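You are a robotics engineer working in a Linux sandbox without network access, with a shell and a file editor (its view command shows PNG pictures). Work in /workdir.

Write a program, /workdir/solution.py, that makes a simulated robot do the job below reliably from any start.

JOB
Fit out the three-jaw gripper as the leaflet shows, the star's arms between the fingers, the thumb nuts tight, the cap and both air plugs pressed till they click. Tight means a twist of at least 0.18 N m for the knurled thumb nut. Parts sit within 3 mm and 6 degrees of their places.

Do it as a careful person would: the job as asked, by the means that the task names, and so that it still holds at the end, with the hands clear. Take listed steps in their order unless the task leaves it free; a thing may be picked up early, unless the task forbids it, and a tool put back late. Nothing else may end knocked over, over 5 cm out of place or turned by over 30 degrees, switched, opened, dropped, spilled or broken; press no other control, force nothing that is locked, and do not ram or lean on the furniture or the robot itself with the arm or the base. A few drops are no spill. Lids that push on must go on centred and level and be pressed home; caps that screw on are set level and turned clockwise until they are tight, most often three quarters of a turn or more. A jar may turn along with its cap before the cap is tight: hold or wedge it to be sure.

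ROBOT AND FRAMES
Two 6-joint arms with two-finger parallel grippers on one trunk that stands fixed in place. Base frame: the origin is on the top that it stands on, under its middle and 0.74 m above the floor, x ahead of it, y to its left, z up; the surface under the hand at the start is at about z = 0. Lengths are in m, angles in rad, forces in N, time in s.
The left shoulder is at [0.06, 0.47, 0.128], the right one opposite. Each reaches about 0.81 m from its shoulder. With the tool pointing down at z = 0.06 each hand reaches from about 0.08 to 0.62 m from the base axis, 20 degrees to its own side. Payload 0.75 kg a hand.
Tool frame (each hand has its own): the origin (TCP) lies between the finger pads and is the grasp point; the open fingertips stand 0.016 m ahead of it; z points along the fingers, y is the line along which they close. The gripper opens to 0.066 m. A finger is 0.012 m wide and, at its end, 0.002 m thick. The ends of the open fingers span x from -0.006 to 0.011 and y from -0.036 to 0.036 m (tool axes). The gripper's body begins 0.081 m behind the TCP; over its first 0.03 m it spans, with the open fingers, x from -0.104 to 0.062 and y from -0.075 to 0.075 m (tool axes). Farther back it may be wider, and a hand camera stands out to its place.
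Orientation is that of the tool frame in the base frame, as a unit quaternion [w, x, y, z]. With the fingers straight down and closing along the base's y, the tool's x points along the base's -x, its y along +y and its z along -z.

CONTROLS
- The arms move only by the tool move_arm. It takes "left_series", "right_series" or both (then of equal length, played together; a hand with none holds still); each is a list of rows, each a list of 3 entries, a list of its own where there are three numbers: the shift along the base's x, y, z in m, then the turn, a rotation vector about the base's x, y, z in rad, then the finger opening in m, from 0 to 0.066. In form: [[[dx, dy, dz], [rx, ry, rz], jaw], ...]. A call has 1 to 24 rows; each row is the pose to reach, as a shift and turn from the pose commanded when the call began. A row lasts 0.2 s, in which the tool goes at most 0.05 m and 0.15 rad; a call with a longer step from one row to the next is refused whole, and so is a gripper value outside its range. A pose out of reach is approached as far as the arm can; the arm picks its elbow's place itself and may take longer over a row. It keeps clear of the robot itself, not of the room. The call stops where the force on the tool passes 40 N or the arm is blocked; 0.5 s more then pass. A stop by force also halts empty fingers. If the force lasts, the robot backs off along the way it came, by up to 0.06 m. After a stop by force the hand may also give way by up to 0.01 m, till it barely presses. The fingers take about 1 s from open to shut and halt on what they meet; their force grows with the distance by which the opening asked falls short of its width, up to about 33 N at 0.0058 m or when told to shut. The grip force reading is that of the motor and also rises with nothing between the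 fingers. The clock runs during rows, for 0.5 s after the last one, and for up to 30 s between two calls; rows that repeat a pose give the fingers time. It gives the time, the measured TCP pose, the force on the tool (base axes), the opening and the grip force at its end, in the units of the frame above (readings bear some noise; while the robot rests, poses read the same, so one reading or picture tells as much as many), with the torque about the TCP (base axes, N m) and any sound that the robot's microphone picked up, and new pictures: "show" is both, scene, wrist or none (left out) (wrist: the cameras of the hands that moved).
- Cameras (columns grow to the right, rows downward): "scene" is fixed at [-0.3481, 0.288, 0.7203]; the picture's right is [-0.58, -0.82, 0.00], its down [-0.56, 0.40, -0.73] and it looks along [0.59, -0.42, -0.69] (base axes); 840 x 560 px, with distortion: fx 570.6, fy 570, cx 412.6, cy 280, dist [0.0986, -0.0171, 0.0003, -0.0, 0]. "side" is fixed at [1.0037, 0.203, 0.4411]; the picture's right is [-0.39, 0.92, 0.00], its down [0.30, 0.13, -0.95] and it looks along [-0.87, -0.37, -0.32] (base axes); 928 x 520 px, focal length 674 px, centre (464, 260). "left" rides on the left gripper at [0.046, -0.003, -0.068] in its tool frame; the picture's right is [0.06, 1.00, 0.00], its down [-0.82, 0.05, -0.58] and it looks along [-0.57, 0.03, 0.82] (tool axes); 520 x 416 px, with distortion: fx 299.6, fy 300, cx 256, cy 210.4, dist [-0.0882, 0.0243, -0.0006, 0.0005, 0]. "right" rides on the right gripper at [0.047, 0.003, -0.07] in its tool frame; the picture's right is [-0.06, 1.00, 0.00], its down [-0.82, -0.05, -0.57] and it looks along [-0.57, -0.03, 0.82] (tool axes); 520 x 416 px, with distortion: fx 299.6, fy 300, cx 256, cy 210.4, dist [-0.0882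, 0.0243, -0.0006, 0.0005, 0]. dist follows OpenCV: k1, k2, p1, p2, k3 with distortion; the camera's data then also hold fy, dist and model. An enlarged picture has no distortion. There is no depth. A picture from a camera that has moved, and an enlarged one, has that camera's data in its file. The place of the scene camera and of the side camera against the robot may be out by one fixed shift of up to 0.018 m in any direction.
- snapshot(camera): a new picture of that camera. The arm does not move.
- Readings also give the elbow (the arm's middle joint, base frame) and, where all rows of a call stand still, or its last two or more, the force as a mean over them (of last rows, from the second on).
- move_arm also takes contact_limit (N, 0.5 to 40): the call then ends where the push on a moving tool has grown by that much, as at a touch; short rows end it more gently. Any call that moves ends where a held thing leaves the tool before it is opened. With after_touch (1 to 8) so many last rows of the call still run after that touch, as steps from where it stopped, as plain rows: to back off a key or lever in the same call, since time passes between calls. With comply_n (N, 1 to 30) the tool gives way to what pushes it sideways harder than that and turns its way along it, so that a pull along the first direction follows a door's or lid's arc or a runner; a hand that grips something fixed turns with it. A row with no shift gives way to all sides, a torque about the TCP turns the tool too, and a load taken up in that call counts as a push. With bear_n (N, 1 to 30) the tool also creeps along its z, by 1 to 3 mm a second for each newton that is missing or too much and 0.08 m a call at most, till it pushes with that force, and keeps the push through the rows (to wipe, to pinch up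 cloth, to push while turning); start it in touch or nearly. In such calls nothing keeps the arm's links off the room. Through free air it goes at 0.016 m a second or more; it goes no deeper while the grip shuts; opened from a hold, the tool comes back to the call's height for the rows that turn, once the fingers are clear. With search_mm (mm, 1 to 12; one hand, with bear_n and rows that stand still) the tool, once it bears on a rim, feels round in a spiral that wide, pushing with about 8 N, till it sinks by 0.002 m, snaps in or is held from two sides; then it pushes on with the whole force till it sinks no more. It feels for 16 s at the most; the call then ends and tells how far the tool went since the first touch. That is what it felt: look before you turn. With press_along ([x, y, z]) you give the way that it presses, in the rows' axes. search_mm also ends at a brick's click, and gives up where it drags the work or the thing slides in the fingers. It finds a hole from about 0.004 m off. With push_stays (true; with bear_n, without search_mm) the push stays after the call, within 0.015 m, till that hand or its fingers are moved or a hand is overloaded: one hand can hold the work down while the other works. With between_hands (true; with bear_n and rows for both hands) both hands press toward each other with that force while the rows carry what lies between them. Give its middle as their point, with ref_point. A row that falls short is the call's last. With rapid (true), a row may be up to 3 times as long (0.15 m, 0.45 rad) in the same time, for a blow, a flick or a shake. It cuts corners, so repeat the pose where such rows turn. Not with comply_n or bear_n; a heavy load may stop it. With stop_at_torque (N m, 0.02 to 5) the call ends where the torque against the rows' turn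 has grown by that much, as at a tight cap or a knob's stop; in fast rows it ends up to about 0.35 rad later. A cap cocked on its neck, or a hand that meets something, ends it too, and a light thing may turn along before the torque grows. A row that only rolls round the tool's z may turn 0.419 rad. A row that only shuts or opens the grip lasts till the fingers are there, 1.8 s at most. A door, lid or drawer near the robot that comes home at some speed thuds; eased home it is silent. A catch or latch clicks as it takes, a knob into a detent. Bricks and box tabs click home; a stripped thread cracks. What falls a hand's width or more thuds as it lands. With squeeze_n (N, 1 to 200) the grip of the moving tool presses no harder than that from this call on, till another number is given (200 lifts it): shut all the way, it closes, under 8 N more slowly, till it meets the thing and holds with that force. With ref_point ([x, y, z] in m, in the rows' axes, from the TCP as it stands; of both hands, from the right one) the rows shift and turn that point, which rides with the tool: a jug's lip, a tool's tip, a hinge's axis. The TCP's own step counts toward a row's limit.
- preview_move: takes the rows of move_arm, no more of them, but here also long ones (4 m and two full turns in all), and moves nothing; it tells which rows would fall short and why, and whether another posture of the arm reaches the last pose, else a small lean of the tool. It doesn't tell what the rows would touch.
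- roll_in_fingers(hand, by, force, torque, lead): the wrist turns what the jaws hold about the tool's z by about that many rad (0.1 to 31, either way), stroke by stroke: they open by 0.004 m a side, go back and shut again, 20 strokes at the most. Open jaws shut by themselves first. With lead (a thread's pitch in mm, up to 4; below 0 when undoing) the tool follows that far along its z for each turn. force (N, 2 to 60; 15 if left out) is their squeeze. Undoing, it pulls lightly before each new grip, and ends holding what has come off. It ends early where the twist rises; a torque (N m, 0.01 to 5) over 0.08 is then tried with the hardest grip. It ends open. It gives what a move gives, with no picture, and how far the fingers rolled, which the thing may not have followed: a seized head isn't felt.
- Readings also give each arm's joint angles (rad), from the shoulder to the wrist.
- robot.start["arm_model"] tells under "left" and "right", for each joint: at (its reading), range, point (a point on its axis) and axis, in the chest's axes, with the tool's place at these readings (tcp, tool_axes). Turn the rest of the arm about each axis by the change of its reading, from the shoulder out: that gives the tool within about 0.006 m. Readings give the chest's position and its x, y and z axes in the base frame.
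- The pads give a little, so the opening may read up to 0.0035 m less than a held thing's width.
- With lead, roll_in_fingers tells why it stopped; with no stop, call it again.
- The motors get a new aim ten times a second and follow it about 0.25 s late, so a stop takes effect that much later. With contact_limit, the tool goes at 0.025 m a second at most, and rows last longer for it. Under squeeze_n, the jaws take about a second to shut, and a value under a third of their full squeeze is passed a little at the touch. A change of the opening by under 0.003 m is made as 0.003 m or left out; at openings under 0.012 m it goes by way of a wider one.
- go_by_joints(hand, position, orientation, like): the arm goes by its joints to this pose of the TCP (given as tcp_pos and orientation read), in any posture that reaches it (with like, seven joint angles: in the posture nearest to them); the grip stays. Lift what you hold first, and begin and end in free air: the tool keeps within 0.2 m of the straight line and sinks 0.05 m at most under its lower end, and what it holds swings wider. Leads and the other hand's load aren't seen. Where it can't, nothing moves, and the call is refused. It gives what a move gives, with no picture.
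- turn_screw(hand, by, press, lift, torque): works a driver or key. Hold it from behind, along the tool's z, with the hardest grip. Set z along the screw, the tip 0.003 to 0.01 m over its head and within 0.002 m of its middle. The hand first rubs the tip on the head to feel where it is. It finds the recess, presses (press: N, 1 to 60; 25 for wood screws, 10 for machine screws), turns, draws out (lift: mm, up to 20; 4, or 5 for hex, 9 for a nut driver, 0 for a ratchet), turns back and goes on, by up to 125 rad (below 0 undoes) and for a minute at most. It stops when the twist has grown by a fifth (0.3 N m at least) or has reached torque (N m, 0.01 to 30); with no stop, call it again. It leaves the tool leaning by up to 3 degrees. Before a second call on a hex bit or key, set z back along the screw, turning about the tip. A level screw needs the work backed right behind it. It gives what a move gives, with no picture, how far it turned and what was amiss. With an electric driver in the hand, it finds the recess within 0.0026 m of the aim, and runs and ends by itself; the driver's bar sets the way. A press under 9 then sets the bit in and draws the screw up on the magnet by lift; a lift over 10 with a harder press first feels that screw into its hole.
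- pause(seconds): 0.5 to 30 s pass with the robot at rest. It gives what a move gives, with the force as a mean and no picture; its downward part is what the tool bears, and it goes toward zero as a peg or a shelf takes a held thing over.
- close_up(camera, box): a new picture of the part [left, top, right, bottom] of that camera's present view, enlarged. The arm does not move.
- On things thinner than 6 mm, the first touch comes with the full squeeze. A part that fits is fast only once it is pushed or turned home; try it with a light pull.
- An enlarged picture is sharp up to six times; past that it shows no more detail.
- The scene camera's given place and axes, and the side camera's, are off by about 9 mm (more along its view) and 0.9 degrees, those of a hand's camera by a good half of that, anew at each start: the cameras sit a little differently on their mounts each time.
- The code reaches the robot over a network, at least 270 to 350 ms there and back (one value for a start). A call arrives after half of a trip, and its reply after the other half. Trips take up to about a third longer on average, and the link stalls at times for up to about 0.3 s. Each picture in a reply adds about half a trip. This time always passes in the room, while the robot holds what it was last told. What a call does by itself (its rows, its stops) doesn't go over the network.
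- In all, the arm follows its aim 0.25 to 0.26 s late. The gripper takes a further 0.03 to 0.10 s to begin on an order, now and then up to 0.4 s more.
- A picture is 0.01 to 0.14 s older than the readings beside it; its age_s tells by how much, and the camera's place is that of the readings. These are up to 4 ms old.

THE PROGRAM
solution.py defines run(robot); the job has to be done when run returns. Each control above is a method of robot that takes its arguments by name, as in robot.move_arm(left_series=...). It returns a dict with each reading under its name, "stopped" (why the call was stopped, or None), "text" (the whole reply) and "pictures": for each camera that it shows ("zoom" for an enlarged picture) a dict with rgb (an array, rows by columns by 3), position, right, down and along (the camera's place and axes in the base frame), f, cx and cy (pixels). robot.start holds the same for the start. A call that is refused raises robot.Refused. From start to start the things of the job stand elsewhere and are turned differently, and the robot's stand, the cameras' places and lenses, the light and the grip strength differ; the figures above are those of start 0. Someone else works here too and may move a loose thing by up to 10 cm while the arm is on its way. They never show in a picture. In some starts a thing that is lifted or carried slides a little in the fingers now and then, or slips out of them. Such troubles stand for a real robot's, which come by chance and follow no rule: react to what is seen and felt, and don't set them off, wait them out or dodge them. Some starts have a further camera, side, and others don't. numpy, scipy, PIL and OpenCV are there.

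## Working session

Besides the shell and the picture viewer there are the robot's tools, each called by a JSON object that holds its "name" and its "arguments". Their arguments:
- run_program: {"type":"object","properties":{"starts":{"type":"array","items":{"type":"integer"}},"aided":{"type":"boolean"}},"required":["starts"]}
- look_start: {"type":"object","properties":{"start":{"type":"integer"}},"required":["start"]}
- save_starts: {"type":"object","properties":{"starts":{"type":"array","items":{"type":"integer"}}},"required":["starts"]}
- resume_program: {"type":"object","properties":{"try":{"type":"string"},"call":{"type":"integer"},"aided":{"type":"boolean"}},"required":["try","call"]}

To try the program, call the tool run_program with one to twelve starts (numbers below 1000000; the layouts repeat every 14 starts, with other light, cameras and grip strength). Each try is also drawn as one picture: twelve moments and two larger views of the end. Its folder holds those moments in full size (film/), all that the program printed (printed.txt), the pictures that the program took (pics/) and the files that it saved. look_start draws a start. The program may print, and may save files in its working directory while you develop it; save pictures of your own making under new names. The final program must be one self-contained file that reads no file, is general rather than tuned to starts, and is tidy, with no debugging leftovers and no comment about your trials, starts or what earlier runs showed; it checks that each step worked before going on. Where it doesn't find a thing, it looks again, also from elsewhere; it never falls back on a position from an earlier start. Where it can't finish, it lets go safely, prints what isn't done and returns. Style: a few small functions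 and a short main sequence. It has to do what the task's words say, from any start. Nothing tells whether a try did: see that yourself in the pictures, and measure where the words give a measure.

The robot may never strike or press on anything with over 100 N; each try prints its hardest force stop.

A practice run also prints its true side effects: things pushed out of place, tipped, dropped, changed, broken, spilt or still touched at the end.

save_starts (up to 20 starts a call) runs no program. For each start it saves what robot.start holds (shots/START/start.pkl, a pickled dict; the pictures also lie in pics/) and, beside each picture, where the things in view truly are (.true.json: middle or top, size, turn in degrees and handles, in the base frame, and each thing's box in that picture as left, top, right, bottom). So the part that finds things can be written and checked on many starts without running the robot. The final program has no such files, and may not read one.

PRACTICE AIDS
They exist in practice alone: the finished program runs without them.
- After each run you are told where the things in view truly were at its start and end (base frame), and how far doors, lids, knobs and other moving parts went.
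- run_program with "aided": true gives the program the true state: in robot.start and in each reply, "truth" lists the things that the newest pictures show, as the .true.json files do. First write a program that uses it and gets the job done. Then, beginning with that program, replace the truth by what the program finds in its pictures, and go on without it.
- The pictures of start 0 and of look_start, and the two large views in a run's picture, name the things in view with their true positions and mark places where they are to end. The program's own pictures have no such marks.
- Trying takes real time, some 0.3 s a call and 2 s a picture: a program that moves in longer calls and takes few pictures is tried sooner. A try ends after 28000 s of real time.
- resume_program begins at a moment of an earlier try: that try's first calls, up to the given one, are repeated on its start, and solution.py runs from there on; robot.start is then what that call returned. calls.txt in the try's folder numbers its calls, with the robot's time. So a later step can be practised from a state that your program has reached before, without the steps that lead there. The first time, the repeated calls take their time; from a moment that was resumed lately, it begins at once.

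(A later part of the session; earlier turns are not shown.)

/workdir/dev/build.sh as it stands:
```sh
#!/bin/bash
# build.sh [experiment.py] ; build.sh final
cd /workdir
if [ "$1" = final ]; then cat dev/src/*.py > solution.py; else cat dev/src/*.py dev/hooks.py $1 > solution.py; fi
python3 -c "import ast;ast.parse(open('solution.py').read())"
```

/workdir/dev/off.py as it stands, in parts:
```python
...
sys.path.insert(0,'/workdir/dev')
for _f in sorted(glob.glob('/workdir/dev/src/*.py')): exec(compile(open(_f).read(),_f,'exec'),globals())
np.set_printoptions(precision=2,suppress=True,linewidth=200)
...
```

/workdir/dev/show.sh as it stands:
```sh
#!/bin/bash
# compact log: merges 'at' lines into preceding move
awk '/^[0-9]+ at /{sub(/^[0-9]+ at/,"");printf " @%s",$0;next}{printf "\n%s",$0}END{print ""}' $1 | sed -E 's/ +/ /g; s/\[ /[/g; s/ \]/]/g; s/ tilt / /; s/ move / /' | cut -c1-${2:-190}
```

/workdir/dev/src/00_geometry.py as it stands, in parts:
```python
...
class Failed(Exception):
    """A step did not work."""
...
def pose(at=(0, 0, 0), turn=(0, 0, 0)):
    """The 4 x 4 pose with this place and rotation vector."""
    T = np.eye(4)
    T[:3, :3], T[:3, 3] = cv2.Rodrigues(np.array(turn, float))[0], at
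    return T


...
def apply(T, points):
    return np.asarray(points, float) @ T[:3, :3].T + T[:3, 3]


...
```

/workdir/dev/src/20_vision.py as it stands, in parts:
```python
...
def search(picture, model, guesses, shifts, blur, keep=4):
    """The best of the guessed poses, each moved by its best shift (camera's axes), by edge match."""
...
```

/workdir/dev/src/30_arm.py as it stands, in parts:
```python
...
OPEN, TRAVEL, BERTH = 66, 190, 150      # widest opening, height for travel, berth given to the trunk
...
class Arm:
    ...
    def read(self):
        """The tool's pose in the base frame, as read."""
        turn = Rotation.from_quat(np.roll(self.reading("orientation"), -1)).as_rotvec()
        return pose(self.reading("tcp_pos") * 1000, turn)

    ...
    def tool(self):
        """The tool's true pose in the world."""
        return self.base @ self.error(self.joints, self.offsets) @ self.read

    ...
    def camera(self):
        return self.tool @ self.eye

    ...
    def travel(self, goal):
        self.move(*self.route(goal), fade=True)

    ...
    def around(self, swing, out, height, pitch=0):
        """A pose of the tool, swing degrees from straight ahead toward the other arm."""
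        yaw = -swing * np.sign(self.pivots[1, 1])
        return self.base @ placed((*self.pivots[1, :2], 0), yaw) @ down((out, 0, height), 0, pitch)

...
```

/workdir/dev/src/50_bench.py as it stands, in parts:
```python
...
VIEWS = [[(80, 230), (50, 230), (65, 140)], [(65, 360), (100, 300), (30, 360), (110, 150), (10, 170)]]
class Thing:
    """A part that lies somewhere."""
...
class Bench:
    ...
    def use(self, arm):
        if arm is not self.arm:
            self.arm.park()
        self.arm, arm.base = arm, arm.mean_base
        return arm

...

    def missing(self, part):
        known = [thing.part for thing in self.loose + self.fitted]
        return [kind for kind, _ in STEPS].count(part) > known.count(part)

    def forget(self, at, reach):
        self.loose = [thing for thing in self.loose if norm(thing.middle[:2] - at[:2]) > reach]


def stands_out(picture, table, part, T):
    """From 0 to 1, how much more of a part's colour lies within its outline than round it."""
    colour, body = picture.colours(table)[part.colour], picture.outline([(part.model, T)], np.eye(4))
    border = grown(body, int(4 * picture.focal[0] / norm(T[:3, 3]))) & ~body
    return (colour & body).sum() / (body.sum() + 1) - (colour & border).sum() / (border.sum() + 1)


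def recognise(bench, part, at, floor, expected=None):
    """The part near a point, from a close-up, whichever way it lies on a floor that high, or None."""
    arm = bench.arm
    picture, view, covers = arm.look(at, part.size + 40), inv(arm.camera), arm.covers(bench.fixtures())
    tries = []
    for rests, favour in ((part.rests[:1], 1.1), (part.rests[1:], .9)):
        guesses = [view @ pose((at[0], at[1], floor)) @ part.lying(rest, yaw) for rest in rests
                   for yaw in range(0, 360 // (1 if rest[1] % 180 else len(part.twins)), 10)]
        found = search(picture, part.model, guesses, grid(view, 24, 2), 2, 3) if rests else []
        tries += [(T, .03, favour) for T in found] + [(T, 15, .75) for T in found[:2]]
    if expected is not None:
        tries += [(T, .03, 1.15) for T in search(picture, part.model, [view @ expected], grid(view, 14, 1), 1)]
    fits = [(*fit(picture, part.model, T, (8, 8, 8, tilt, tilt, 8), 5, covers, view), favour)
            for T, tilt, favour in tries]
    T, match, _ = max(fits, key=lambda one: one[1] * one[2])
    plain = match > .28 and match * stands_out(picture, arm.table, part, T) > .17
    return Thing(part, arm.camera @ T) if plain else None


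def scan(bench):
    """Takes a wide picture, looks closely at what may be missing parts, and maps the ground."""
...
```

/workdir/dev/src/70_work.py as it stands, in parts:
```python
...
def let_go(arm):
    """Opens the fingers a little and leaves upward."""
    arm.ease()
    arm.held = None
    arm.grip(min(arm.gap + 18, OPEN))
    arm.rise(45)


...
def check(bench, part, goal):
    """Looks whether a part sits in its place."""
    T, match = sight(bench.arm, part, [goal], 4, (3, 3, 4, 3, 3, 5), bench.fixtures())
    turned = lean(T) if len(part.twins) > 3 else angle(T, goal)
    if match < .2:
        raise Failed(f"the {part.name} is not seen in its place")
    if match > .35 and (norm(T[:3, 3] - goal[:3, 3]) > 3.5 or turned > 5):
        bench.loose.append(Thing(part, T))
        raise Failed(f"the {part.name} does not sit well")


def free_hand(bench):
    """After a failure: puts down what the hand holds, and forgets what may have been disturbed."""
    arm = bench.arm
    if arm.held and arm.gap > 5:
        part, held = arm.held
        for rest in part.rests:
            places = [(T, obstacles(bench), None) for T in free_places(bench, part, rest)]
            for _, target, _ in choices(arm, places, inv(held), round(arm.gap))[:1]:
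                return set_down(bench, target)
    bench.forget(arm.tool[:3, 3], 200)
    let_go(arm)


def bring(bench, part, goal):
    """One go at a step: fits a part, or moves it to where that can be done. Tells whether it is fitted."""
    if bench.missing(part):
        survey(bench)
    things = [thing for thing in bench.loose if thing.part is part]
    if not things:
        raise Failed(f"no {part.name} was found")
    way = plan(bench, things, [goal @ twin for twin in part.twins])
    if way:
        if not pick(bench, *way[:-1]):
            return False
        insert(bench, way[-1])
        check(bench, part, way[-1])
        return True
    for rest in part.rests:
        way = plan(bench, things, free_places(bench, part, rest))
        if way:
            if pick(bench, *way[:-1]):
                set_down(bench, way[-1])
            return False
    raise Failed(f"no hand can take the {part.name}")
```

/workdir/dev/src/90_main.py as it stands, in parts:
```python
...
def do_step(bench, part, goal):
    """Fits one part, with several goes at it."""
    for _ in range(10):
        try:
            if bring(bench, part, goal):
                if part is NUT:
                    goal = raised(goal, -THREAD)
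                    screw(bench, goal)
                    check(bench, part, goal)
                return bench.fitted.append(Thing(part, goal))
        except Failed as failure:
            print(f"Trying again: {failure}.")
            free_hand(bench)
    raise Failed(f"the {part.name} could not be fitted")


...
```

```bash
cd /workdir; dev/show.sh runs/015_start33/out.txt 200 | awk '/STEP spring/{f=1} f' | head -75
```

```text
31 STEP spring [0. 0. 82.] wall 126 cpu 13
32 . r 24 t104 [-90.7 -277.3 302.9] [0.1 -0.5] F [1.5 6.6 4.7] tz0.04 w1 gap 66.0 
34 RECOG star [-103. -261. 18.] [-91.4 -243.8 -5.8] lean 0 yaw 45 [0.59, 0.59, 0.21, 0.67, 0.62] 
35 RECOG finger [67. -336. 18.] [75.2 -348.3 0.2] lean 0 yaw -75 [0.75, 0.75, 0.75, 0.76, 0.76, 0.17, 0.2, 0.27, 0.24, 0.14] 
36 RECOG finger [21. -134. 18.] [10.2 -120.7 -1.6] lean 0 yaw 159 [0.73, 0.73, 0.72, 0.74, 0.74, 0.2, 0.29, 0.29, 0.38, 0.39] 
37 RECOG finger [-164. 24. 18.] None [0.19, 0.02, 0.22, 0.22, 0.02, 0.17, 0.06, 0.16, 0.17, 0.1] 
37 SCAN ['star', 'finger', 'finger']
38 . r 11 t115 [14.6 -331.6 303.9] [-0.5 -0.3] F [-3. -2. -4.4] tz0.04 w0 gap 66.0 
40 RECOG finger [-23. -135. 18.] None [0.1, 0.05, 0.09, 0.1, 0.16, 0.09, 0.05, 0.13, 0.09, 0.29] 
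41 RECOG finger [99. -223. 18.] [88.2 -211.4 -1.8] lean 0 yaw 152 [0.79, 0.78, 0.79, 0.77, 0.78, 0.21, 0.35, 0.18, 0.25, 0.25] 
42 RECOG nut [-23. -134. 18.] None [0.06, 0.04, 0.05, 0.03, 0.01, 0.14, 0.01, 0.0, 0.23] 
43 RECOG nut [-148. -81. 18.] None [0.14, 0.13, 0.16, 0.12, 0.01, 0.03, 0.03, 0.0, 0.02] 
43 SCAN ['star', 'finger', 'finger', 'finger']
44 . r 13 t126 [-69.2 -378. 305.6] [-0.1 -0.1] F [3.5 3.6 4.4] tz0.01 w0 gap 66.0 
45 SCAN ['star', 'finger', 'finger', 'finger']
46 . r 23 t132 [80.6 -408.9 229.3] [-0.8 -0.3] F [5.5 2.4 4.] tz0.03 w-0 gap 66.0 
47 . l 20 t137 [-92.4 209.6 304.5] [-0.4 0.3] F [-1.1 7.3 -5.1] tz0.04 w2 gap 66.0 
49 RECOG spring [-169. 181. 18.] [-170. 179.6 1.4] lean 0 yaw -0 [0.57, 0.6, 0.59, 0.44, 0.45, 0.44, 0.47, 0.55, 0.63] 
50 RECOG cap [167. 142. 18.] [168.1 141.8 9.4] lean 0 yaw -0 [0.75, 0.75, 0.75, 0.75, 0.66, 0.66, 0.36, 0.66, 0.66] 
51 RECOG plug [-52. 239. 18.] [-53.6 241.5 7.4] lean 0 yaw 10 [0.73, 0.74, 0.68, 0.9, 0.58, 0.59, 0.14, 0.56, 0.55] 
52 RECOG nut [-153. -57. 18.] None [0.08, 0.09, 0.12, 0.12, 0.05, 0.04, 0.03, 0.04, 0.04] 
53 RECOG nut [100. 151. 18.] [89.6 160.1 12.1] lean 0 yaw -0 [0.59, 0.63, 0.63, 0.65, 0.18, 0.17, 0.26, 0.15, 0.17] 
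53 SCAN ['star', 'finger', 'finger', 'finger', 'spring', 'cap', 'plug', 'nut']
54 . l 10 t146 [14.2 257.7 304.3] [-0.6 0.3] F [-0.2 -2. 0.7] tz0.05 w1 gap 66.0 
56 RECOG plug [-27. 282. 18.] [-26.2 282.8 9.8] lean 0 yaw -0 [0.78, 0.79, 0.78, 0.82, 0.64, 0.62, 0.2, 0.65, 0.65] 
57 RECOG nut [126. 101. 18.] [118.7 112.9 10.8] lean 0 yaw 10 [0.68, 0.68, 0.69, 0.68, 0.18, 0.1, 0.18, 0.22, 0.09] 
58 RECOG nut [157. 53. 18.] [149.1 66.2 9.] lean 0 yaw 10 [0.69, 0.68, 0.69, 0.68, 0.23, 0.3, 0.28, 0.22, 0.25] 
58 SCAN ['star', 'finger', 'finger', 'finger', 'spring', 'cap', 'plug', 'nut', 'plug', 'nut', 'nut']
60 PLAN spring cpu 2 ('left', 'tilt 0/0', 'from', '[-170. 179.6 1.4] lean 0 yaw -90', 'to', '[0. 0. 82.4] lean 0 yaw -90')
61 . l 24 t159 [-170.7 177.2 164.5] [-0.4 -0.9] F [1. -0.7 4.] tz0.02 w10 gap 35.0 
62 . l 5 t161 [-171.1 176.2 84.6] [-0.4 -1.] F [-1. -1.4 5.3] tz0.00 w10 gap 35.0 
63 RECOG spring [-168. 180. 13.] [-172.1 176. 2.] lean 0 yaw -90 [0.54, 0.54, 0.6, 0.53, 0.51, 0.49, 0.44, 0.58, 0.58, 0.54] (array([-2.2, -3.6, 0.7]), array([-0., -0., 0.]))
64 . l 3 t164 [-171.9 173.7 43.6] [-0.3 0.1] F [-0.4 -0.9 5.2] tz0.06 w9 gap 35.0 
65 . l 3 t165 [-172.5 173.9 26.6] [0.3 0.4] F [0. -2.3 4.5] tz0.02 w10 gap 35.0 
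66 . l 1 t166 [-172.7 172.3 23.1] [0.2 0.] F [-0.3 -2.9 4.2] tz0.01 w10 gap 35.0 
67 . l 1 t168 [-172.5 172.5 22.7] [0.2 0.1] F [0.1 -2.6 9.7] tz0.00 w10 gap 18.2 
68 . l 7 t170 [-171.7 176.9 58.3] [0.2 0.7] F [-0.6 0.9 -6.6] tz-0.01 w10 gap 18.2 
69 inspect 0.63 [2.8 -0.3 22.2] [-0.7 -0.6 1.5] [-0.6 -3.7 0.]
70 . l 24 t176 [-65.7 67.2 191.5] [-0. 3.] F [-2. 9.6 -4.8] tz0.02 w-8 gap 17.8 
71 . l 11 t179 [-1.4 -3.5 185.8] [-0.8 3.3] F [0.9 -4.1 4.5] tz0.01 w-16 gap 17.8 
72 . l 2 t180 [-0.3 -3.7 167.3] [-0.6 3.7] F [1.3 -2.2 4.6] tz0.00 w-16 gap 17.8 
73 inspect 0.48 [3. -0.8 22.6] [0.2 -0.5 0.4] [0.5 0.9 0.]
74 trim [0.69] [1.1 -0.3 -1.] [-0.1 0.1 0.1]
75 . l 1 t182 [1. -4. 160.3] [-0.6 3.4] F [-0.1 -3. 4.3] tz-0.02 w-15 gap 17.8 @ [-0. 0.3 55.5] [0.6 0.7 0.2]
76 . l 1 t183 [2.5 -3.9 153.6] [-0.2 3.4] F [2.3 -4.8 4.4] tz-0.02 w-15 gap 17.8 @ [1.6 0.4 48.8] [0.5 0.3 0.2]
77 . l 1 t184 [0.9 -4. 147.] [0. 3.3] F [2.4 -7.6 2.9] tz0.02 w-15 gap 17.8 @ [0.1 0.3 42.2] [0.4 0.1 -0.1]
78 . l 1 t186 [0.9 -4.6 146.1] [0.2 3.1] F [2.4 -5.9 4.2] tz-0.01 w-15 gap 17.8 @ [0.2 -0.4 41.3] [0.2 -0.1 -0.1]
79 . l 1 t186 [0.9 -4.5 143.3] [0.2 3.1] F [1.6 -6.7 3.9] tz-0.02 w-15 gap 17.8 @ [0.2 -0.3 38.5] [0.2 -0.1 -0.1]
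80 . l 1 t188 [0.7 -3.9 140.3] [0.2 3.1] F [1.6 -7.5 3.7] tz-0.04 w-15 gap 17.8 @ [-0. 0.3 35.5] [0.2 -0.1 -0.1]
81 . l 1 t189 [0.8 -4.1 138.8] [0.2 3.] F [1.1 -5.1 3.2] tz-0.04 w-15 gap 17.8 @ [0.1 0. 34.] [0.1 -0.1 -0.1]
82 . l 1 t190 [0.7 -4.3 134.7] [0.3 2.7] F [2. -6.6 3.6] tz-0.04 w-15 gap 17.8 @ [-0. -0.3 29.9] [-0.2 -0.2 0.1]
83 . l 1 t191 [-0.1 -4.3 132.7] [-0.1 2.6] F [1.1 -5.4 4.] tz0.01 w-15 gap 17.8 @ [-1. -0.3 27.9] [-0.3 0.2 0.1]
84 . l 1 t192 [-0.5 -3.7 129.7] [-0.1 2.6] F [1. -4.5 3.1] tz0.03 w-15 gap 17.8 @ [-1.4 0.3 24.9] [-0.2 0.2 0.1]
85 . l 1 t193 [-0. -4.4 128.3] [-0.1 2.5] F [0.2 -4. 4.2] tz0.01 w-15 gap 17.8 @ [-0.9 -0.5 23.5] [-0.4 0.2 0.1]
86 . l 1 t194 [0.7 -4. 126.] [0.2 2.6] F [0.3 -2.9 4.2] tz0.03 w-15 gap 17.8 @ [-0. -0. 21.2] [-0.2 -0.1 0.1]
87 . l 1 t195 [1.1 -4.5 122.5] [0.1 2.6] F [0.8 -3. 4.3] tz0.06 w-15 gap 17.8 @ [0.3 -0.6 17.7] [-0.3 -0. 0.1]
88 . l 1 t196 [1.2 -4.8 118.3] [0. 3.] F [0.6 -1.1 3.5] tz0.01 w-16 gap 17.8 @ [0.4 -0.6 13.5] [0.1 0. -0.4]
89 . l 1 t197 [1. -4.7 114.1] [0.1 2.9] F [1.4 -3. 4.9] tz0.00 w-15 gap 17.8 @ [0.2 -0.6 9.3] [-0. -0. -0.]
90 . l 1 t198 [1. -4.9 110.7] [0.2 2.6] F [0.9 -1.9 4.1] tz-0.02 w-15 gap 17.8 @ [0.3 -0.9 5.9] [-0.2 -0.1 -0.]
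91 . l 1 t199 [0.9 -3.8 108.9] [0. 3.] F [0.7 -1.6 4.1] tz0.02 w-15 gap 17.8 @ [0.1 0.3 4.1] [0.1 0. 0.]
92 . l 1 t200 [0.9 -4.1 104.7] [0. 3.] F [1. -3.3 3.7] tz0.05 w-15 gap 17.8 @ [0.1 0. -0.] [0.1 0. 0.]
93 . l 1 t201 [1. -4.5 104.3] [0.1 2.9] F [0.8 -4.5 15.5] tz-0.01 w-15 gap 17.8 @ [0.2 -0.4 -0.5] [-0. -0. 0.]
93 LOWER spring True
94 . l 1 t202 [0.7 -3.3 104.3] [-0.1 3.2] F [-3.1 8.2 -4.4] tz-0.02 w-15 gap 17.8 
95 . l 1 t204 [0.7 -3.4 104.6] [-0.1 3.2] F [-1. 4.1 -0.7] tz-0.02 w-15 gap 35.6 
96 . l 8 t206 [0.8 -2.1 143.1] [-0.2 4.1] F [0.1 1.2 -6.] tz0.01 w-15 gap 35.6 
97 SIGHT spring 0.37 [-0.6 -0.3 -6.4] [2.8 1.6 -0.3]
97 PRINT Trying again: the spring does not sit well.
98 . l 1 t209 [1. -2.3 144.2] [-0.2 3.9] F [-1.7 4.7 -1.5] tz-0.02 w-15 gap 53.8 
99 . l 8 t211 [1.2 -0.5 200.3] [0.3 2.8] F [-0.9 2.7 -6.6] tz0.02 w-15 gap 53.8 
100 . l 24 t217 [-36. 79.2 302.4] [-0.1 3.3] F [4.3 -12.2 8.1] tz0.00 w-8 gap 65.7 
101 . l 14 t221 [-90.4 200.9 304.4] [-0.3 0.1] F [2.5 -6.5 5.9] tz-0.02 w1 gap 65.7 
103 RECOG finger [-166. -104. 18.] None [0.22, 0.21, 0.0, 0.22, 0.25, 0.23, 0.08, 0.11, 0.3, 0.08] 
104 RECOG finger [-144. -14. 18.] None [0.15, 0.17, 0.13, 0.09, 0.16, 0.04, 0.02, 0.02, 0.05, 0.03] 
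105 RECOG nut [-153. -58. 18.] None [0.19, 0.15, 0.19, 0.13, 0.05, 0.07, 0.06, 0.04, 0.03] 
```

```bash
cd /workdir && dev/show.sh runs/015_start34/out.txt 200 | grep -E "PLAN|RECOG spring|PRINT|SIGHT|\?" | head -14;  dev/show.sh runs/015_start32/out.txt 200 | grep -E "PLAN|RECOG s|PRINT|SIGHT|\?|inspect" | head -14
```

```text
36 RECOG spring [-78. 120. 18.] [-80.1 138.7 -1.5] lean 0 yaw -5 [0.44, 0.48, 0.65, 0.66, 0.38, 0.42, 0.35, 0.55, 0.36] 
85 PLAN spring cpu 2 ('left', 'tilt 0/0', 'from', '[-80.1 138.7 -1.5] lean 0 yaw -80', 'to', '[0. 0. 82.4] lean 0 yaw -90')
88 RECOG spring [-78. 139. 10.] None [0.01, 0.0, 0.01, 0.01, 0.01, 0.02, 0.01, 0.01, 0.0, 0.01] 
88 PRINT Trying again: the spring is no longer there.
94 RECOG spring [-25. 148. 18.] [-24. 144.2 0.8] lean 0 yaw 10 [0.64, 0.65, 0.66, 0.66, 0.49, 0.56, 0.46, 0.47, 0.45] 
98 PLAN spring cpu 2 ('left', 'tilt 10/10', 'from', '[-24. 144.2 0.8] lean 0 yaw -95', 'to', '[0. 0. 82.4] lean 0 yaw -90')
101 RECOG spring [-22. 144. 12.] [-27.3 142.3 0.7] lean 0 yaw -95 [0.56, 0.55, 0.49, 0.4, 0.37, 0.4, 0.38, 0.35, 0.47, 0.56] (array([-3.3, -1.8, -0.1]), array([-0., 0., 0.]))
198 SIGHT spring 0.4 [0.8 0.5 1.] [-0.8 -0.2 0.]
198 PLAN star cpu 0 None
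198 PLAN star cpu 0 None
198 PRINT Trying again: no hand can take the star.
200 PLAN star cpu 0 None
200 PLAN star cpu 0 None
200 PRINT Trying again: no hand can take the star.
34 RECOG star [-41. -172. 18.] [-40.8 -163.9 -4.1] lean 0 yaw 96 [0.64, 0.65, 0.25, 0.67, 0.65] 
47 RECOG spring [187. 283. 18.] [189.4 279.3 2.5] lean 40 yaw 51 [0.13, 0.09, 0.23, 0.24, 0.3, 0.48, 0.21, 0.44, 0.45] 
59 PLAN spring cpu 1 ('left', 'tilt 20/20', 'from', '[189.4 279.3 2.5] lean 40 yaw 51', 'to', '[0. 0. 82.4] lean 0 yaw -105')
62 RECOG spring [195. 286. 10.] [186.8 279.2 5.6] lean 40 yaw 52 [0.27, 0.24, 0.36, 0.52, 0.57, 0.57, 0.36, 0.59, 0.59, 0.57] (array([-2.7, -0.2, 3.1]), array([0. , -0. , 0.6]))
71 inspect 0.4 [6.2 0.5 18.2] [-1.1 1.1 0.5] [0. 0.9 -0.]
75 inspect 0.34 [6.4 0.5 18.1] [0.1 0.1 -0.1] [-0.1 0.7 0.]
101 SIGHT spring 0.35 [-0.6 1.3 -1.1] [1.7 -0.4 0.1]
101 PLAN star cpu 0 None
101 PLAN star cpu 0 None
101 PRINT Trying again: no hand can take the star.
107 RECOG star [-45. -156. 18.] [-42.5 -173.8 -4.4] lean 0 yaw 96 [0.65, 0.65, 0.24, 0.66, 0.66] 
122 PLAN star cpu 0 None
122 PLAN star cpu 0 None
122 PRINT Trying again: no hand can take the star.
```

```bash
cd /workdir && cat > dev/ed.py <<'EOF'
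import glob
def sub(a,b,f=None):
    fs=[g for g in ([f] if f else sorted(glob.glob('/workdir/dev/src/*.py'))) if a in open(g).read()]
    assert len(fs)==1 and open(fs[0]).read().count(a)==1,(fs,a)
    s=open(fs[0]).read(); open(fs[0],'w').write(s.replace(a,b))
def put(name,text,ind=''):
    """replace function/method `name` (def at indent ind) by text ('' deletes)"""
    import re
    pat=re.compile(r'^'+ind+r'def '+name+r'\(.*?(?=^'+(r'\S' if not ind else r' {0,4}\S')+r'|\Z)',re.S|re.M)
    fs=[g for g in sorted(glob.glob('/workdir/dev/src/*.py')) if pat.search(open(g).read())]
    assert len(fs)==1,(name,fs)
    s=open(fs[0]).read(); m=pat.search(s); old=m.group(0); tail=old[len(old.rstrip('\n')):]
    open(fs[0],'w').write(s[:m.start()]+(text.strip('\n')+tail if text else '')+s[m.end():])
EOF
cd dev && python3 - <<'EOF'
from ed import *
sub('''    plain = match > .28 and match * stands_out(picture, arm.table, part, T) > .17
    return Thing(part, arm.camera @ T) if plain else None
''','''    if match < .28 or match * stands_out(picture, arm.table, part, T) < .17:
        return None
    T, ray = arm.camera @ T, arm.camera[:3, :3] @ T[:3, 3]
    return Thing(part, pose(ray / ray[2] * max(-apply(T, part.points)[:, 2].min(), 0)) @ T)
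''')
put('forget','','    ')
put('survey','''
def survey(bench, wanted):
    """Looks over the table, from more and more places, until there is a part of the wanted kind."""
    for views in VIEWS:
        for arm in sorted(bench.arms, key=lambda arm: arm is not bench.arm):
            for swing, out in views:
                if bench.loose_ones(wanted) and (views is not VIEWS[0] or bench.fitted):
                    return
                bench.use(arm).jaw = OPEN
                arm.travel(arm.around(swing, out, 305))
                scan(bench)
''')
sub('''    def missing(self, part):''','''    def loose_ones(self, part):
        return [thing for thing in self.loose if thing.part is part]

    def missing(self, part):''')
sub('''    if bench.missing(part):
        survey(bench)
    things = [thing for thing in bench.loose if thing.part is part]
''','''    survey(bench, part) if not bench.loose_ones(part) else None
    things = bench.loose_ones(part)
''')
sub('''    raise Failed(f"no hand can take the {part.name}")''','''    bench.loose = [thing for thing in bench.loose if thing not in things]
    raise Failed(f"no hand can take the {part.name}")''')
sub('''    bench.forget(arm.tool[:3, 3], 200)
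    let_go(arm)''','''    arm.held = None
    if arm.tool[2, 3] < TRAVEL - 30:
        let_go(arm)''')
sub('''    if match > .35 and (norm(T[:3, 3] - goal[:3, 3]) > 3.5 or turned > 5):''','''    if match > .4 and (norm(T[:2, 3] - goal[:2, 3]) > 3.5 or T[2, 3] > goal[2, 3] + 3.5 or turned > 5):''')
sub('for _ in range(10):','for _ in range(5):')
EOF
cd .. && sed -n '/def missing/,+6p' dev/src/50_bench.py && dev/build.sh
```

```text
    def missing(self, part):
        known = [thing.part for thing in self.loose + self.fitted]
        return [kind for kind, _ in STEPS].count(part) > known.count(part)

def stands_out(picture, table, part, T):
    """From 0 to 1, how much more of a part's colour lies within its outline than round it."""
    colour, body = picture.colours(table)[part.colour], picture.outline([(part.model, T)], np.eye(4))
```

{"name": "run_program", "arguments": {"starts": [33,34,40,32,28,41]}}

```text
start 33: the program ran to its end; ended at 1733 s after 924 calls; force stops 0; side effects: none; picture: runs/016_start33/film.png
truly, at the start (base frame, m): green spring middle [0.016, 0.219, 0.009], turned 91.0 degrees; pusher star middle [0.1, -0.196, 0.006], turned 135.0 degrees; gripper finger middle [0.208, -0.084, 0.015], turned 159.0 degrees; gripper finger middle [0.288, -0.175, 0.015], turned 152.0 degrees; gripper finger middle [0.257, -0.293, 0.015], turned -74.0 degrees; red cap middle [0.353, 0.181, 0.019], turned -147.0 degrees; knurled thumb nut middle [0.335, 0.104, 0.027], turned -147.0 degrees; knurled thumb nut middle [0.306, 0.15, 0.027], turned -147.0 degrees; knurled thumb nut middle [0.276, 0.196, 0.027], turned -147.0 degrees; blue air plug middle [0.132, 0.28, 0.027], turned 145.0 degrees; blue air plug middle [0.161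, 0.32, 0.027], turned 145.0 degrees; parts board middle [0.329, 0.165, 0.01], turned 123.0 degrees; plug holder middle [0.146, 0.3, 0.013], turned 55.0 degrees
truly, at the end (base frame, m): green spring middle [0.185, 0.042, 0.092], turned 109.0 degrees; pusher star middle [0.194, 0.04, 0.107], turned 91.0 degrees; gripper finger middle [0.213, -0.008, 0.106], turned -60.0 degrees; gripper finger middle [0.213, 0.088, 0.106], turned 62.0 degrees; gripper finger middle [0.13, 0.04, 0.106], turned -179.0 degrees; red cap middle [0.185, 0.04, 0.121], turned -178.0 degrees; knurled thumb nut middle [0.116, 0.04, 0.118], turned -152.0 degrees; knurled thumb nut middle [0.219, -0.02, 0.124], turned -177.0 degrees; knurled thumb nut middle [0.22, 0.1, 0.118], turned 134.0 degrees; blue air plug middle [0.132, 0.28, 0.027], turned 145.0 degrees; blue air plug middle [0.161, 0.32, 0.027], turned 145.0 degrees; plug holder middle [0.146, 0.3, 0.013], turned 55.0 degrees; parts board middle [0.32, 0.175, 0.01], turned 122.0 degrees
Trying again: the finger is no longer there.
Trying again: the nut does not become tight.
Trying again: no nut was found.
Trying again: no nut was found.
Trying again: no nut was found.
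Trying again: no nut was found.
Stopped: the nut could not be fitted. Not done: nut, plug, plug

start 34: the program ran to its end; ended at 1327 s after 825 calls; force stops 0; side effects: none; picture: runs/016_start34/film.png
truly, at the start (base frame, m): green spring middle [0.054, 0.13, 0.009], turned 72.0 degrees; pusher star middle [-0.001, -0.152, 0.006], turned 92.0 degrees; gripper finger middle [0.206, -0.155, 0.015], turned -179.0 degrees; gripper finger middle [0.237, -0.209, 0.015], turned -162.0 degrees; gripper finger middle [0.22, -0.312, 0.015], turned 162.0 degrees; red cap middle [0.325, 0.132, 0.019], turned -156.0 degrees; knurled thumb nut middle [0.287, 0.034, 0.027], turned -47.0 degrees; knurled thumb nut middle [0.274, 0.109, 0.027], turned -156.0 degrees; knurled thumb nut middle [0.251, 0.159, 0.027], turned -156.0 degrees; blue air plug middle [0.144, 0.238, 0.027], turned 173.0 degrees; blue air plug middle [0.151, 0.288, 0.027], turned 173.0 degrees; parts board middle [0.299, 0.121, 0.01], turned 114.0 degrees; plug holder middle [0.147, 0.263, 0.013], turned 83.0 degrees
truly, at the end (base frame, m): green spring middle [0.135, -0.008, 0.092], turned 56.0 degrees; pusher star middle [0.143, -0.01, 0.107], turned 90.0 degrees; gripper finger middle [0.163, 0.038, 0.106], turned 63.0 degrees; gripper finger middle [0.079, -0.01, 0.106], turned -180.0 degrees; gripper finger middle [0.163, -0.058, 0.106], turned -61.0 degrees; red cap middle [0.135, -0.01, 0.121], turned -121.0 degrees; knurled thumb nut middle [0.062, 0.131, 0.015], turned -85.0 degrees; knurled thumb nut middle [0.17, 0.05, 0.118], turned 158.0 degrees; knurled thumb nut middle [0.066, -0.01, 0.124], turned -173.0 degrees; blue air plug middle [0.144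, 0.238, 0.027], turned 173.0 degrees; blue air plug middle [0.151, 0.288, 0.027], turned 173.0 degrees; plug holder middle [0.147, 0.263, 0.013], turned 83.0 degrees; parts board middle [0.295, 0.127, 0.01], turned 114.0 degrees
Trying again: the nut does not become tight.
Trying again: the nut does not go in.
Trying again: the nut does not go in.
Trying again: the nut does not go in.
Trying again: the nut does not go in.
Stopped: the nut could not be fitted. Not done: nut, nut, plug, plug

start 40: the program ran to its end; ended at 1340 s after 766 calls; force stops 2, the hardest at 54 N; side effects: none; picture: runs/016_start40/film.png
truly, at the start (base frame, m): green spring middle [0.268, 0.126, 0.009], turned 30.0 degrees; pusher star middle [0.078, -0.2, 0.006], turned 5.0 degrees; gripper finger middle [0.254, -0.153, 0.015], turned -150.0 degrees; gripper finger middle [0.1, -0.094, 0.015], turned 167.0 degrees; gripper finger middle [0.171, -0.261, 0.015], turned -68.0 degrees; red cap middle [0.326, 0.275, 0.019], turned -169.0 degrees; knurled thumb nut middle [0.281, 0.21, 0.027], turned -169.0 degrees; knurled thumb nut middle [0.271, 0.264, 0.027], turned -169.0 degrees; knurled thumb nut middle [0.27, 0.329, 0.027], turned -5.0 degrees; blue air plug middle [0.167, 0.218, 0.027], turned 169.0 degrees; blue air plug middle [0.177, 0.267, 0.027], turned 169.0 degrees; parts board middle [0.298, 0.269, 0.01], turned 101.0 degrees; plug holder middle [0.172, 0.242, 0.013], turned 79.0 degrees
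truly, at the end (base frame, m): green spring middle [0.135, 0.042, 0.092], turned 66.0 degrees; pusher star middle [0.131, 0.032, 0.107], turned -30.0 degrees; gripper finger middle [0.079, 0.04, 0.106], turned 180.0 degrees; gripper finger middle [0.163, -0.008, 0.106], turned -60.0 degrees; gripper finger middle [0.163, 0.088, 0.106], turned 60.0 degrees; red cap middle [0.135, 0.04, 0.121], turned 146.0 degrees; knurled thumb nut middle [0.066, 0.04, 0.118], turned 117.0 degrees; knurled thumb nut middle [0.17, 0.1, 0.118], turned 116.0 degrees; knurled thumb nut middle [0.347, -0.001, 0.015], turned -31.0 degrees; blue air plug middle [0.167, 0.218, 0.027], turned 169.0 degrees; blue air plug middle [0.177, 0.267, 0.027], turned 169.0 degrees; parts board middle [0.295, 0.271, 0.01], turned 101.0 degrees; plug holder middle [0.172, 0.242, 0.013], turned 79.0 degrees
Trying again: the left arm stopped in row 5 (left hand): the force on the tool passed its limit at 42 N (the readings are from after the stop); the commanded pose is now the measured one.
Trying again: the nut does not go in.
Trying again: the nut does not go in.
Trying again: the nut does not go in.
Trying again: the nut does not go in.
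Stopped: the nut could not be fitted. Not done: nut, nut, plug, plug

start 32: the program ran to its end; ended at 1658 s after 890 calls; force stops 0; side effects: none; picture: runs/016_start32/film.png
truly, at the start (base frame, m): green spring middle [0.327, 0.326, 0.013], turned -147.0 degrees; pusher star middle [0.101, -0.13, 0.006], turned 66.0 degrees; gripper finger middle [0.278, -0.057, 0.015], turned -160.0 degrees; gripper finger middle [0.221, -0.121, 0.015], turned 54.0 degrees; gripper finger middle [0.273, -0.265, 0.015], turned -169.0 degrees; red cap middle [0.306, 0.23, 0.019], turned -170.0 degrees; knurled thumb nut middle [0.261, 0.166, 0.027], turned -170.0 degrees; knurled thumb nut middle [0.251, 0.22, 0.027], turned -170.0 degrees; knurled thumb nut middle [0.242, 0.275, 0.027], turned -170.0 degrees; blue air plug middle [0.018, 0.261, 0.027], turned 166.0 degrees; blue air plug middle [0.03, 0.309, 0.027], turned 166.0 degrees; parts board middle [0.279, 0.225, 0.01], turned 100.0 degrees; plug holder middle [0.024, 0.285, 0.013], turned 76.0 degrees
truly, at the end (base frame, m): green spring middle [0.134, 0.041, 0.092], turned 59.0 degrees; pusher star middle [0.144, 0.04, 0.107], turned 90.0 degrees; gripper finger middle [0.163, -0.008, 0.106], turned -60.0 degrees; gripper finger middle [0.163, 0.088, 0.106], turned 63.0 degrees; gripper finger middle [0.08, 0.04, 0.106], turned 180.0 degrees; red cap middle [0.135, 0.04, 0.121], turned 166.0 degrees; knurled thumb nut middle [0.17, -0.019, 0.124], turned 163.0 degrees; knurled thumb nut middle [0.17, 0.1, 0.118], turned 116.0 degrees; knurled thumb nut middle [0.066, 0.04, 0.118], turned 111.0 degrees; blue air plug middle [0.018, 0.261, 0.027], turned 166.0 degrees;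 blue air plug middle [0.03, 0.309, 0.027], turned 166.0 degrees; parts board middle [0.275, 0.23, 0.01], turned 99.0 degrees; plug holder middle [0.024, 0.285, 0.013], turned 76.0 degrees
Trying again: the nut does not become tight.
Trying again: no nut was found.
Trying again: no nut was found.
Trying again: no nut was found.
Trying again: no nut was found.
Stopped: the nut could not be fitted. Not done: nut, plug, plug

start 28: the program ran to its end; ended at 1385 s after 790 calls; force stops 0; side effects: none; picture: runs/016_start28/film.png
truly, at the start (base frame, m): green spring middle [0.323, -0.043, 0.009], turned 29.0 degrees; pusher star middle [-0.08, -0.138, 0.006], turned 93.0 degrees; gripper finger middle [0.239, -0.225, 0.015], turned 115.0 degrees; gripper finger middle [0.067, -0.192, 0.015], turned 172.0 degrees; gripper finger middle [0.015, -0.294, 0.015], turned 179.0 degrees; red cap middle [0.405, 0.039, 0.019], turned 114.0 degrees; knurled thumb nut middle [0.332, 0.067, 0.027], turned 114.0 degrees; knurled thumb nut middle [0.382, 0.09, 0.027], turned 114.0 degrees; knurled thumb nut middle [0.432, 0.113, 0.027], turned 114.0 degrees; blue air plug middle [0.095, 0.187, 0.027], turned 136.0 degrees; blue air plug middle [0.129, 0.223, 0.027], turned 136.0 degrees; parts board middle [0.394, 0.065, 0.01], turned 24.0 degrees; plug holder middle [0.112, 0.205, 0.013], turned 46.0 degrees; leaflet middle [-0.122, 0.173, 0.133], turned 44.0 degrees
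truly, at the end (base frame, m): green spring middle [0.158, -0.034, 0.092], turned 63.0 degrees; pusher star middle [0.151, -0.034, 0.107], turned -75.0 degrees; gripper finger middle [0.213, -0.018, 0.106], turned 15.0 degrees; gripper finger middle [0.12, 0.007, 0.106], turned 135.0 degrees; gripper finger middle [0.145, -0.086, 0.106], turned -105.0 degrees; red cap middle [0.159, -0.032, 0.121], turned 39.0 degrees; knurled thumb nut middle [0.185, 0.039, 0.023], turned 12.0 degrees; knurled thumb nut middle [0.119, 0.12, 0.015], turned 110.0 degrees; knurled thumb nut middle [0.068, 0.067, 0.015], turned 79.0 degrees; blue air plug middle [0.095, 0.187, 0.027], turned 136.0 degrees; blue air plug middle [0.129, 0.223, 0.027], turned 136.0 degrees; plug holder middle [0.112, 0.205, 0.013], turned 46.0 degrees; parts board middle [0.388, 0.069, 0.01], turned 24.0 degrees
Trying again: the star is no longer there.
Trying again: the fingers met something beside the cap.
Trying again: the nut does not become tight.
Trying again: the nut does not go in.
Trying again: the nut does not go in.
Trying again: the nut does not go in.
Trying again: the nut does not go in.
Stopped: the nut could not be fitted. Not done: nut, nut, nut, plug, plug

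start 41: the program ran to its end; ended at 1502 s after 826 calls; force stops 0; side effects: none; picture: runs/016_start41/film.png
truly, at the start (base frame, m): green spring middle [0.254, 0.206, 0.009], turned 92.0 degrees; pusher star middle [0.157, -0.19, 0.006], turned 140.0 degrees; gripper finger middle [0.287, -0.145, 0.015], turned 57.0 degrees; gripper finger middle [0.265, -0.213, 0.015], turned 175.0 degrees; gripper finger middle [0.283, -0.269, 0.015], turned -167.0 degrees; red cap middle [0.201, 0.22, 0.019], turned -97.0 degrees; knurled thumb nut middle [0.124, 0.153, 0.027], turned 177.0 degrees; knurled thumb nut middle [0.126, 0.208, 0.027], turned 177.0 degrees; knurled thumb nut middle [0.148, 0.263, 0.027], turned 141.0 degrees; blue air plug middle [0.007, 0.155, 0.027], turned 170.0 degrees; blue air plug middle [0.016, 0.204, 0.027], turned 170.0 degrees; parts board middle [0.154, 0.207, 0.01], turned 87.0 degrees; plug holder middle [0.011, 0.18, 0.013], turned 80.0 degrees
truly, at the end (base frame, m): green spring middle [0.134, -0.009, 0.092], turned 62.0 degrees; pusher star middle [0.144, -0.01, 0.107], turned 90.0 degrees; gripper finger middle [0.163, 0.038, 0.106], turned 60.0 degrees; gripper finger middle [0.079, -0.01, 0.106], turned -180.0 degrees; gripper finger middle [0.163, -0.058, 0.106], turned -60.0 degrees; red cap middle [0.135, -0.01, 0.121], turned -151.0 degrees; knurled thumb nut middle [0.066, -0.013, 0.154], turned 45.0 degrees; knurled thumb nut middle [0.17, 0.05, 0.118], turned 130.0 degrees; knurled thumb nut middle [0.066, -0.01, 0.124], turned 103.0 degrees; blue air plug middle [0.007, 0.155, 0.027], turned 170.0 degrees; blue air plug middle [0.016, 0.204, 0.027], turned 170.0 degrees; parts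 board middle [0.153, 0.209, 0.01], turned 86.0 degrees; plug holder middle [0.011, 0.18, 0.013], turned 80.0 degrees
Trying again: the left arm stopped in row 7 (left hand): the held thing left the tool; the commanded pose is now the measured one.
Trying again: the nut does not become tight.
Trying again: the nut does not go in.
Trying again: no nut was found.
Trying again: no nut was found.
Stopped: the nut could not be fitted. Not done: nut, nut, plug, plug
```

```bash
cd /workdir; grep -h END runs/016*/out.txt; for s in 33 34 40 32 28 41; do echo == $s; dev/show.sh runs/016_start$s/out.txt 150 | awk '/STEP nut/{f=1} f' | grep -E "STEP|PLAN|STAND|TIGHT|PRINT|LOWER|SIGHT" | cut -c1-130| awk '{k=$2 $3 $4} k!=p{print} {p=k}' | head -22; done
```

```text
790 END wall 1567 cpu 105
890 END wall 1760 cpu 106
924 END wall 1848 cpu 159
825 END wall 1506 cpu 97
766 END wall 1528 cpu 94
826 END wall 1717 cpu 137
== 33
307 STEP nut [35. 60. 108.] wall 564 cpu 58
311 PLAN nut cpu 6 ('left', 'tilt 0/0', 'from', '[90.4 161.1 12.9] lean 0 yaw -45', 'to', '[34.5 59.8 108.] lean 0 yaw -90')
335 LOWER nut False
360 LOWER nut True
364 SIGHT nut 0.73 [0.6 0.3 1.3] [0.1 0.2 0.]
377 STAND left [-23. -160. 138.]
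445 TIGHTEN True
448 SIGHT nut 0.7 [1. 0. 0.3] [-0.5 0.7 0.]
448 STEP nut [-69. 0. 108.] wall 798 cpu 67
450 PLAN nut cpu 5 ('left', 'tilt 0/0', 'from', '[149.5 66.1 10.5] lean 0 yaw -50', 'to', '[-69. 0. 108.] lean 0 yaw -30')
475 LOWER nut True
479 SIGHT nut 0.7 [0.1 0.6 -0.] [0.5 0.3 -0.]
490 STAND left [53. -103. 160.]
555 TIGHTEN True
558 SIGHT nut 0.71 [0.7 0.4 -0.2] [-0.4 0.3 0.]
558 STEP nut [35. -60. 108.] wall 1015 cpu 76
560 PLAN nut cpu 3 ('left', 'tilt 10/10', 'from', '[119.3 112.5 11.5] lean 0 yaw -50', 'to', '[34.5 -59.8 108.] lean 0 yaw -75')
581 LOWER nut True
585 SIGHT nut 0.6 [0.1 1.3 -0.2] [0. -0. 0.]
596 STAND right [-20. -138. 138.]
692 PRINT Trying again: the nut does not become tight.
923 PRINT Stopped: the nut could not be fitted. Not done: nut, plug, plug
== 34
325 STEP nut [35. 60. 108.] wall 577 cpu 56
329 PLAN nut cpu 6 ('left', 'tilt 0/0', 'from', '[137.9 124.7 12.3] lean 0 yaw -65', 'to', '[34.5 59.8 108.] lean 0 yaw -90')
354 LOWER nut True
358 SIGHT nut 0.72 [0.7 0.7 0.6] [1.2 0.3 -0.]
372 STAND left [-14. -160. 149.]
436 TIGHTEN True
439 SIGHT nut 0.59 [0.6 0.4 -0.4] [-1.4 0.8 0.1]
439 STEP nut [-69. 0. 108.] wall 768 cpu 64
441 PLAN nut cpu 4 ('left', 'tilt 0/0', 'from', '[115.1 174.6 13.7] lean 0 yaw -65', 'to', '[-69. 0. 108.] lean 0 yaw -90')
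468 LOWER nut True
472 SIGHT nut 0.69 [-0.3 1. 1.9] [1. 0.1 0.]
485 STAND right [61. -103. 103.]
613 PRINT Trying again: the nut does not become tight.
619 PLAN nut cpu 4 ('left', 'tilt 10/10', 'from', '[153. 43.7 15.] lean 0 yaw -60', 'to', '[-69. 0. 102.] lean 0 yaw -150')
642 LOWER nut False
665 PRINT Trying again: the nut does not go in.
675 PLAN nut cpu 3 ('left', 'tilt 10/10', 'from', '[-77.5 137.8 -2.] lean 0 yaw -100', 'to', '[-69. 0. 102.] lean 0 yaw -150')
695 LOWER nut False
716 PRINT Trying again: the nut does not go in.
726 PLAN nut cpu 3 ('left', 'tilt 10/10', 'from', '[-76.1 137.6 -0.9] lean 0 yaw -100', 'to', '[-69. 0. 102.] lean 0 yaw -150')
743 LOWER nut False
766 PRINT Trying again: the nut does not go in.
== 40
308 STEP nut [35. 60. 108.] wall 569 cpu 48
312 PLAN nut cpu 6 ('left', 'tilt 0/0', 'from', '[136.5 226.5 14.3] lean 0 yaw -50', 'to', '[34.5 59.8 108.] lean 0 yaw -90')
335 LOWER nut True
339 SIGHT nut 0.73 [-0.1 1. 0.3] [0.7 -0.3 -0.]
349 STAND left [-12. -160. 149.]
406 TIGHTEN True
409 SIGHT nut 0.63 [-1. -2. -1.] [-0.2 0.2 -0.]
409 STEP nut [-69. 0. 108.] wall 758 cpu 57
411 PLAN nut cpu 4 ('left', 'tilt 0/0', 'from', '[147.3 173.2 13.8] lean 0 yaw -50', 'to', '[-69. 0. 108.] lean 0 yaw -90')
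435 LOWER nut True
439 SIGHT nut 0.66 [0.5 0.8 0.2] [0.5 -0.1 -0.]
449 STAND left [63. -92. 103.]
546 TIGHTEN False
550 PRINT Trying again: the left arm stopped in row 5 (left hand): the force on the tool passed its limit at 42 N (the readings ar
554 PLAN nut cpu 3 ('left', 'tilt 0/0', 'from', '[136.3 288.2 15.7] lean 0 yaw -35', 'to', '[-69. 0. 102.] lean 0 yaw -30')
571 LOWER nut False
595 PRINT Trying again: the nut does not go in.
605 PLAN nut cpu 4 ('left', 'tilt 10/10', 'from', '[214.5 -41.3 3.6] lean 0 yaw -60', 'to', '[-69. 0. 102.] lean 0 yaw -15')
622 LOWER nut False
646 PRINT Trying again: the nut does not go in.
658 PLAN nut cpu 4 ('left', 'tilt 11/10', 'from', '[215.1 -43.6 2.2] lean 1 yaw -60', 'to', '[-69. 0. 102.] lean 0 yaw -15')
675 LOWER nut False
== 32
328 STEP nut [35. 60. 108.] wall 570 cpu 47
332 PLAN nut cpu 6 ('left', 'tilt 0/0', 'from', '[114.4 179.7 13.2] lean 0 yaw -50', 'to', '[34.5 59.8 108.] lean 0 yaw -90')
354 LOWER nut True
358 SIGHT nut 0.79 [0.2 1.1 1.] [0.8 0. -0.]
368 STAND left [-15. -160. 149.]
431 TIGHTEN True
434 SIGHT nut 0.69 [0.1 1.9 -0.] [0.1 -0.2 0.1]
434 STEP nut [-69. 0. 108.] wall 762 cpu 56
436 PLAN nut cpu 4 ('left', 'tilt 0/0', 'from', '[104.8 233.3 13.1] lean 0 yaw -50', 'to', '[-69. 0. 108.] lean 0 yaw -90')
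462 LOWER nut True
466 SIGHT nut 0.73 [-0.1 1.2 0.4] [0.9 -0.5 -0.]
477 STAND left [61. -103. 103.]
558 TIGHTEN True
562 SIGHT nut 0.57 [-0.8 1.3 -0.1] [0.7 -0.3 -0.]
562 STEP nut [35. -60. 108.] wall 1003 cpu 62
564 PLAN nut cpu 3 ('left', 'tilt 0/0', 'from', '[124. 126.1 13.1] lean 0 yaw -50', 'to', '[34.5 -59.8 108.] lean 0 yaw -75')
585 LOWER nut True
589 SIGHT nut 0.79 [-0.3 1.4 0.4] [0.9 0.1 0.]
601 STAND right [-13. -149. 149.]
689 PRINT Trying again: the nut does not become tight.
889 PRINT Stopped: the nut could not be fitted. Not done: nut, plug, plug
== 28
388 STEP nut [35. 60. 108.] wall 734 cpu 61
392 PLAN nut cpu 6 ('left', 'tilt 10/10', 'from', '[54.5 187.8 11.3] lean 0 yaw -5', 'to', '[34.5 59.8 108.] lean 0 yaw -30')
410 LOWER nut True
414 SIGHT nut 0.67 [-0.3 0.3 0.] [0.1 0.4 0.1]
432 STAND right [38. -126. 126.]
536 PRINT Trying again: the nut does not become tight.
542 PLAN nut cpu 7 ('left', 'tilt 10/10', 'from', '[67.6 244.4 14.6] lean 0 yaw -5', 'to', '[34.5 59.8 102.] lean 0 yaw 30')
560 LOWER nut False
580 PRINT Trying again: the nut does not go in.
591 PLAN nut cpu 6 ('left', 'tilt 10/10', 'from', '[85.9 295.6 14.7] lean 0 yaw -5', 'to', '[34.5 59.8 102.] lean 0 yaw 30')
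608 LOWER nut False
628 PRINT Trying again: the nut does not go in.
637 PLAN nut cpu 4 ('left', 'tilt 10/10', 'from', '[10.2 132.7 -0.7] lean 0 yaw -50', 'to', '[34.5 59.8 102.] lean 0 yaw 30')
652 LOWER nut False
676 PRINT Trying again: the nut does not go in.
687 PLAN nut cpu 5 ('left', 'tilt 10/10', 'from', '[-134.9 76.6 -1.1] lean 0 yaw -40', 'to', '[34.5 59.8 102.] lean 0 yaw 30')
711 LOWER nut False
779 PRINT Trying again: the nut does not go in.
788 PRINT Stopped: the nut could not be fitted. Not done: nut, nut, nut, plug, plug
== 41
294 STEP nut [35. 60. 108.] wall 558 cpu 54
298 PLAN nut cpu 7 ('left', 'tilt 0/0', 'from', '[-13.4 165.1 12.7] lean 0 yaw -75', 'to', '[34.5 59.8 108.] lean 0 yaw -90')
306 PRINT Trying again: the left arm stopped in row 7 (left hand): the held thing left the tool; the commanded pose is now the mea
310 PLAN nut cpu 5 ('left', 'tilt 0/0', 'from', '[-10.9 219.6 13.1] lean 0 yaw -80', 'to', '[34.5 59.8 108.] lean 0 yaw -90')
331 LOWER nut False
355 LOWER nut True
359 SIGHT nut 0.77 [0.1 0.6 2.3] [0.8 0.2 -0.]
368 STAND left [-14. -160. 149.]
434 TIGHTEN True
437 SIGHT nut 0.62 [1.2 0.5 -0.2] [-0.8 0.1 0.1]
437 STEP nut [-69. 0. 108.] wall 839 cpu 69
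439 PLAN nut cpu 3 ('left', 'tilt 0/0', 'from', '[10.9 274. 12.6] lean 0 yaw -65', 'to', '[-69. 0. 108.] lean 0 yaw -90')
468 LOWER nut True
472 SIGHT nut 0.57 [-0.2 -0.2 0.4] [-1.3 -0.1 -0.1]
484 STAND right [58. -103. 103.]
610 PRINT Trying again: the nut does not become tight.
631 PLAN nut cpu 2 None
686 LOWER nut False
708 PRINT Trying again: the nut does not go in.
825 PRINT Stopped: the nut could not be fitted. Not done: nut, nut, plug, plug
```

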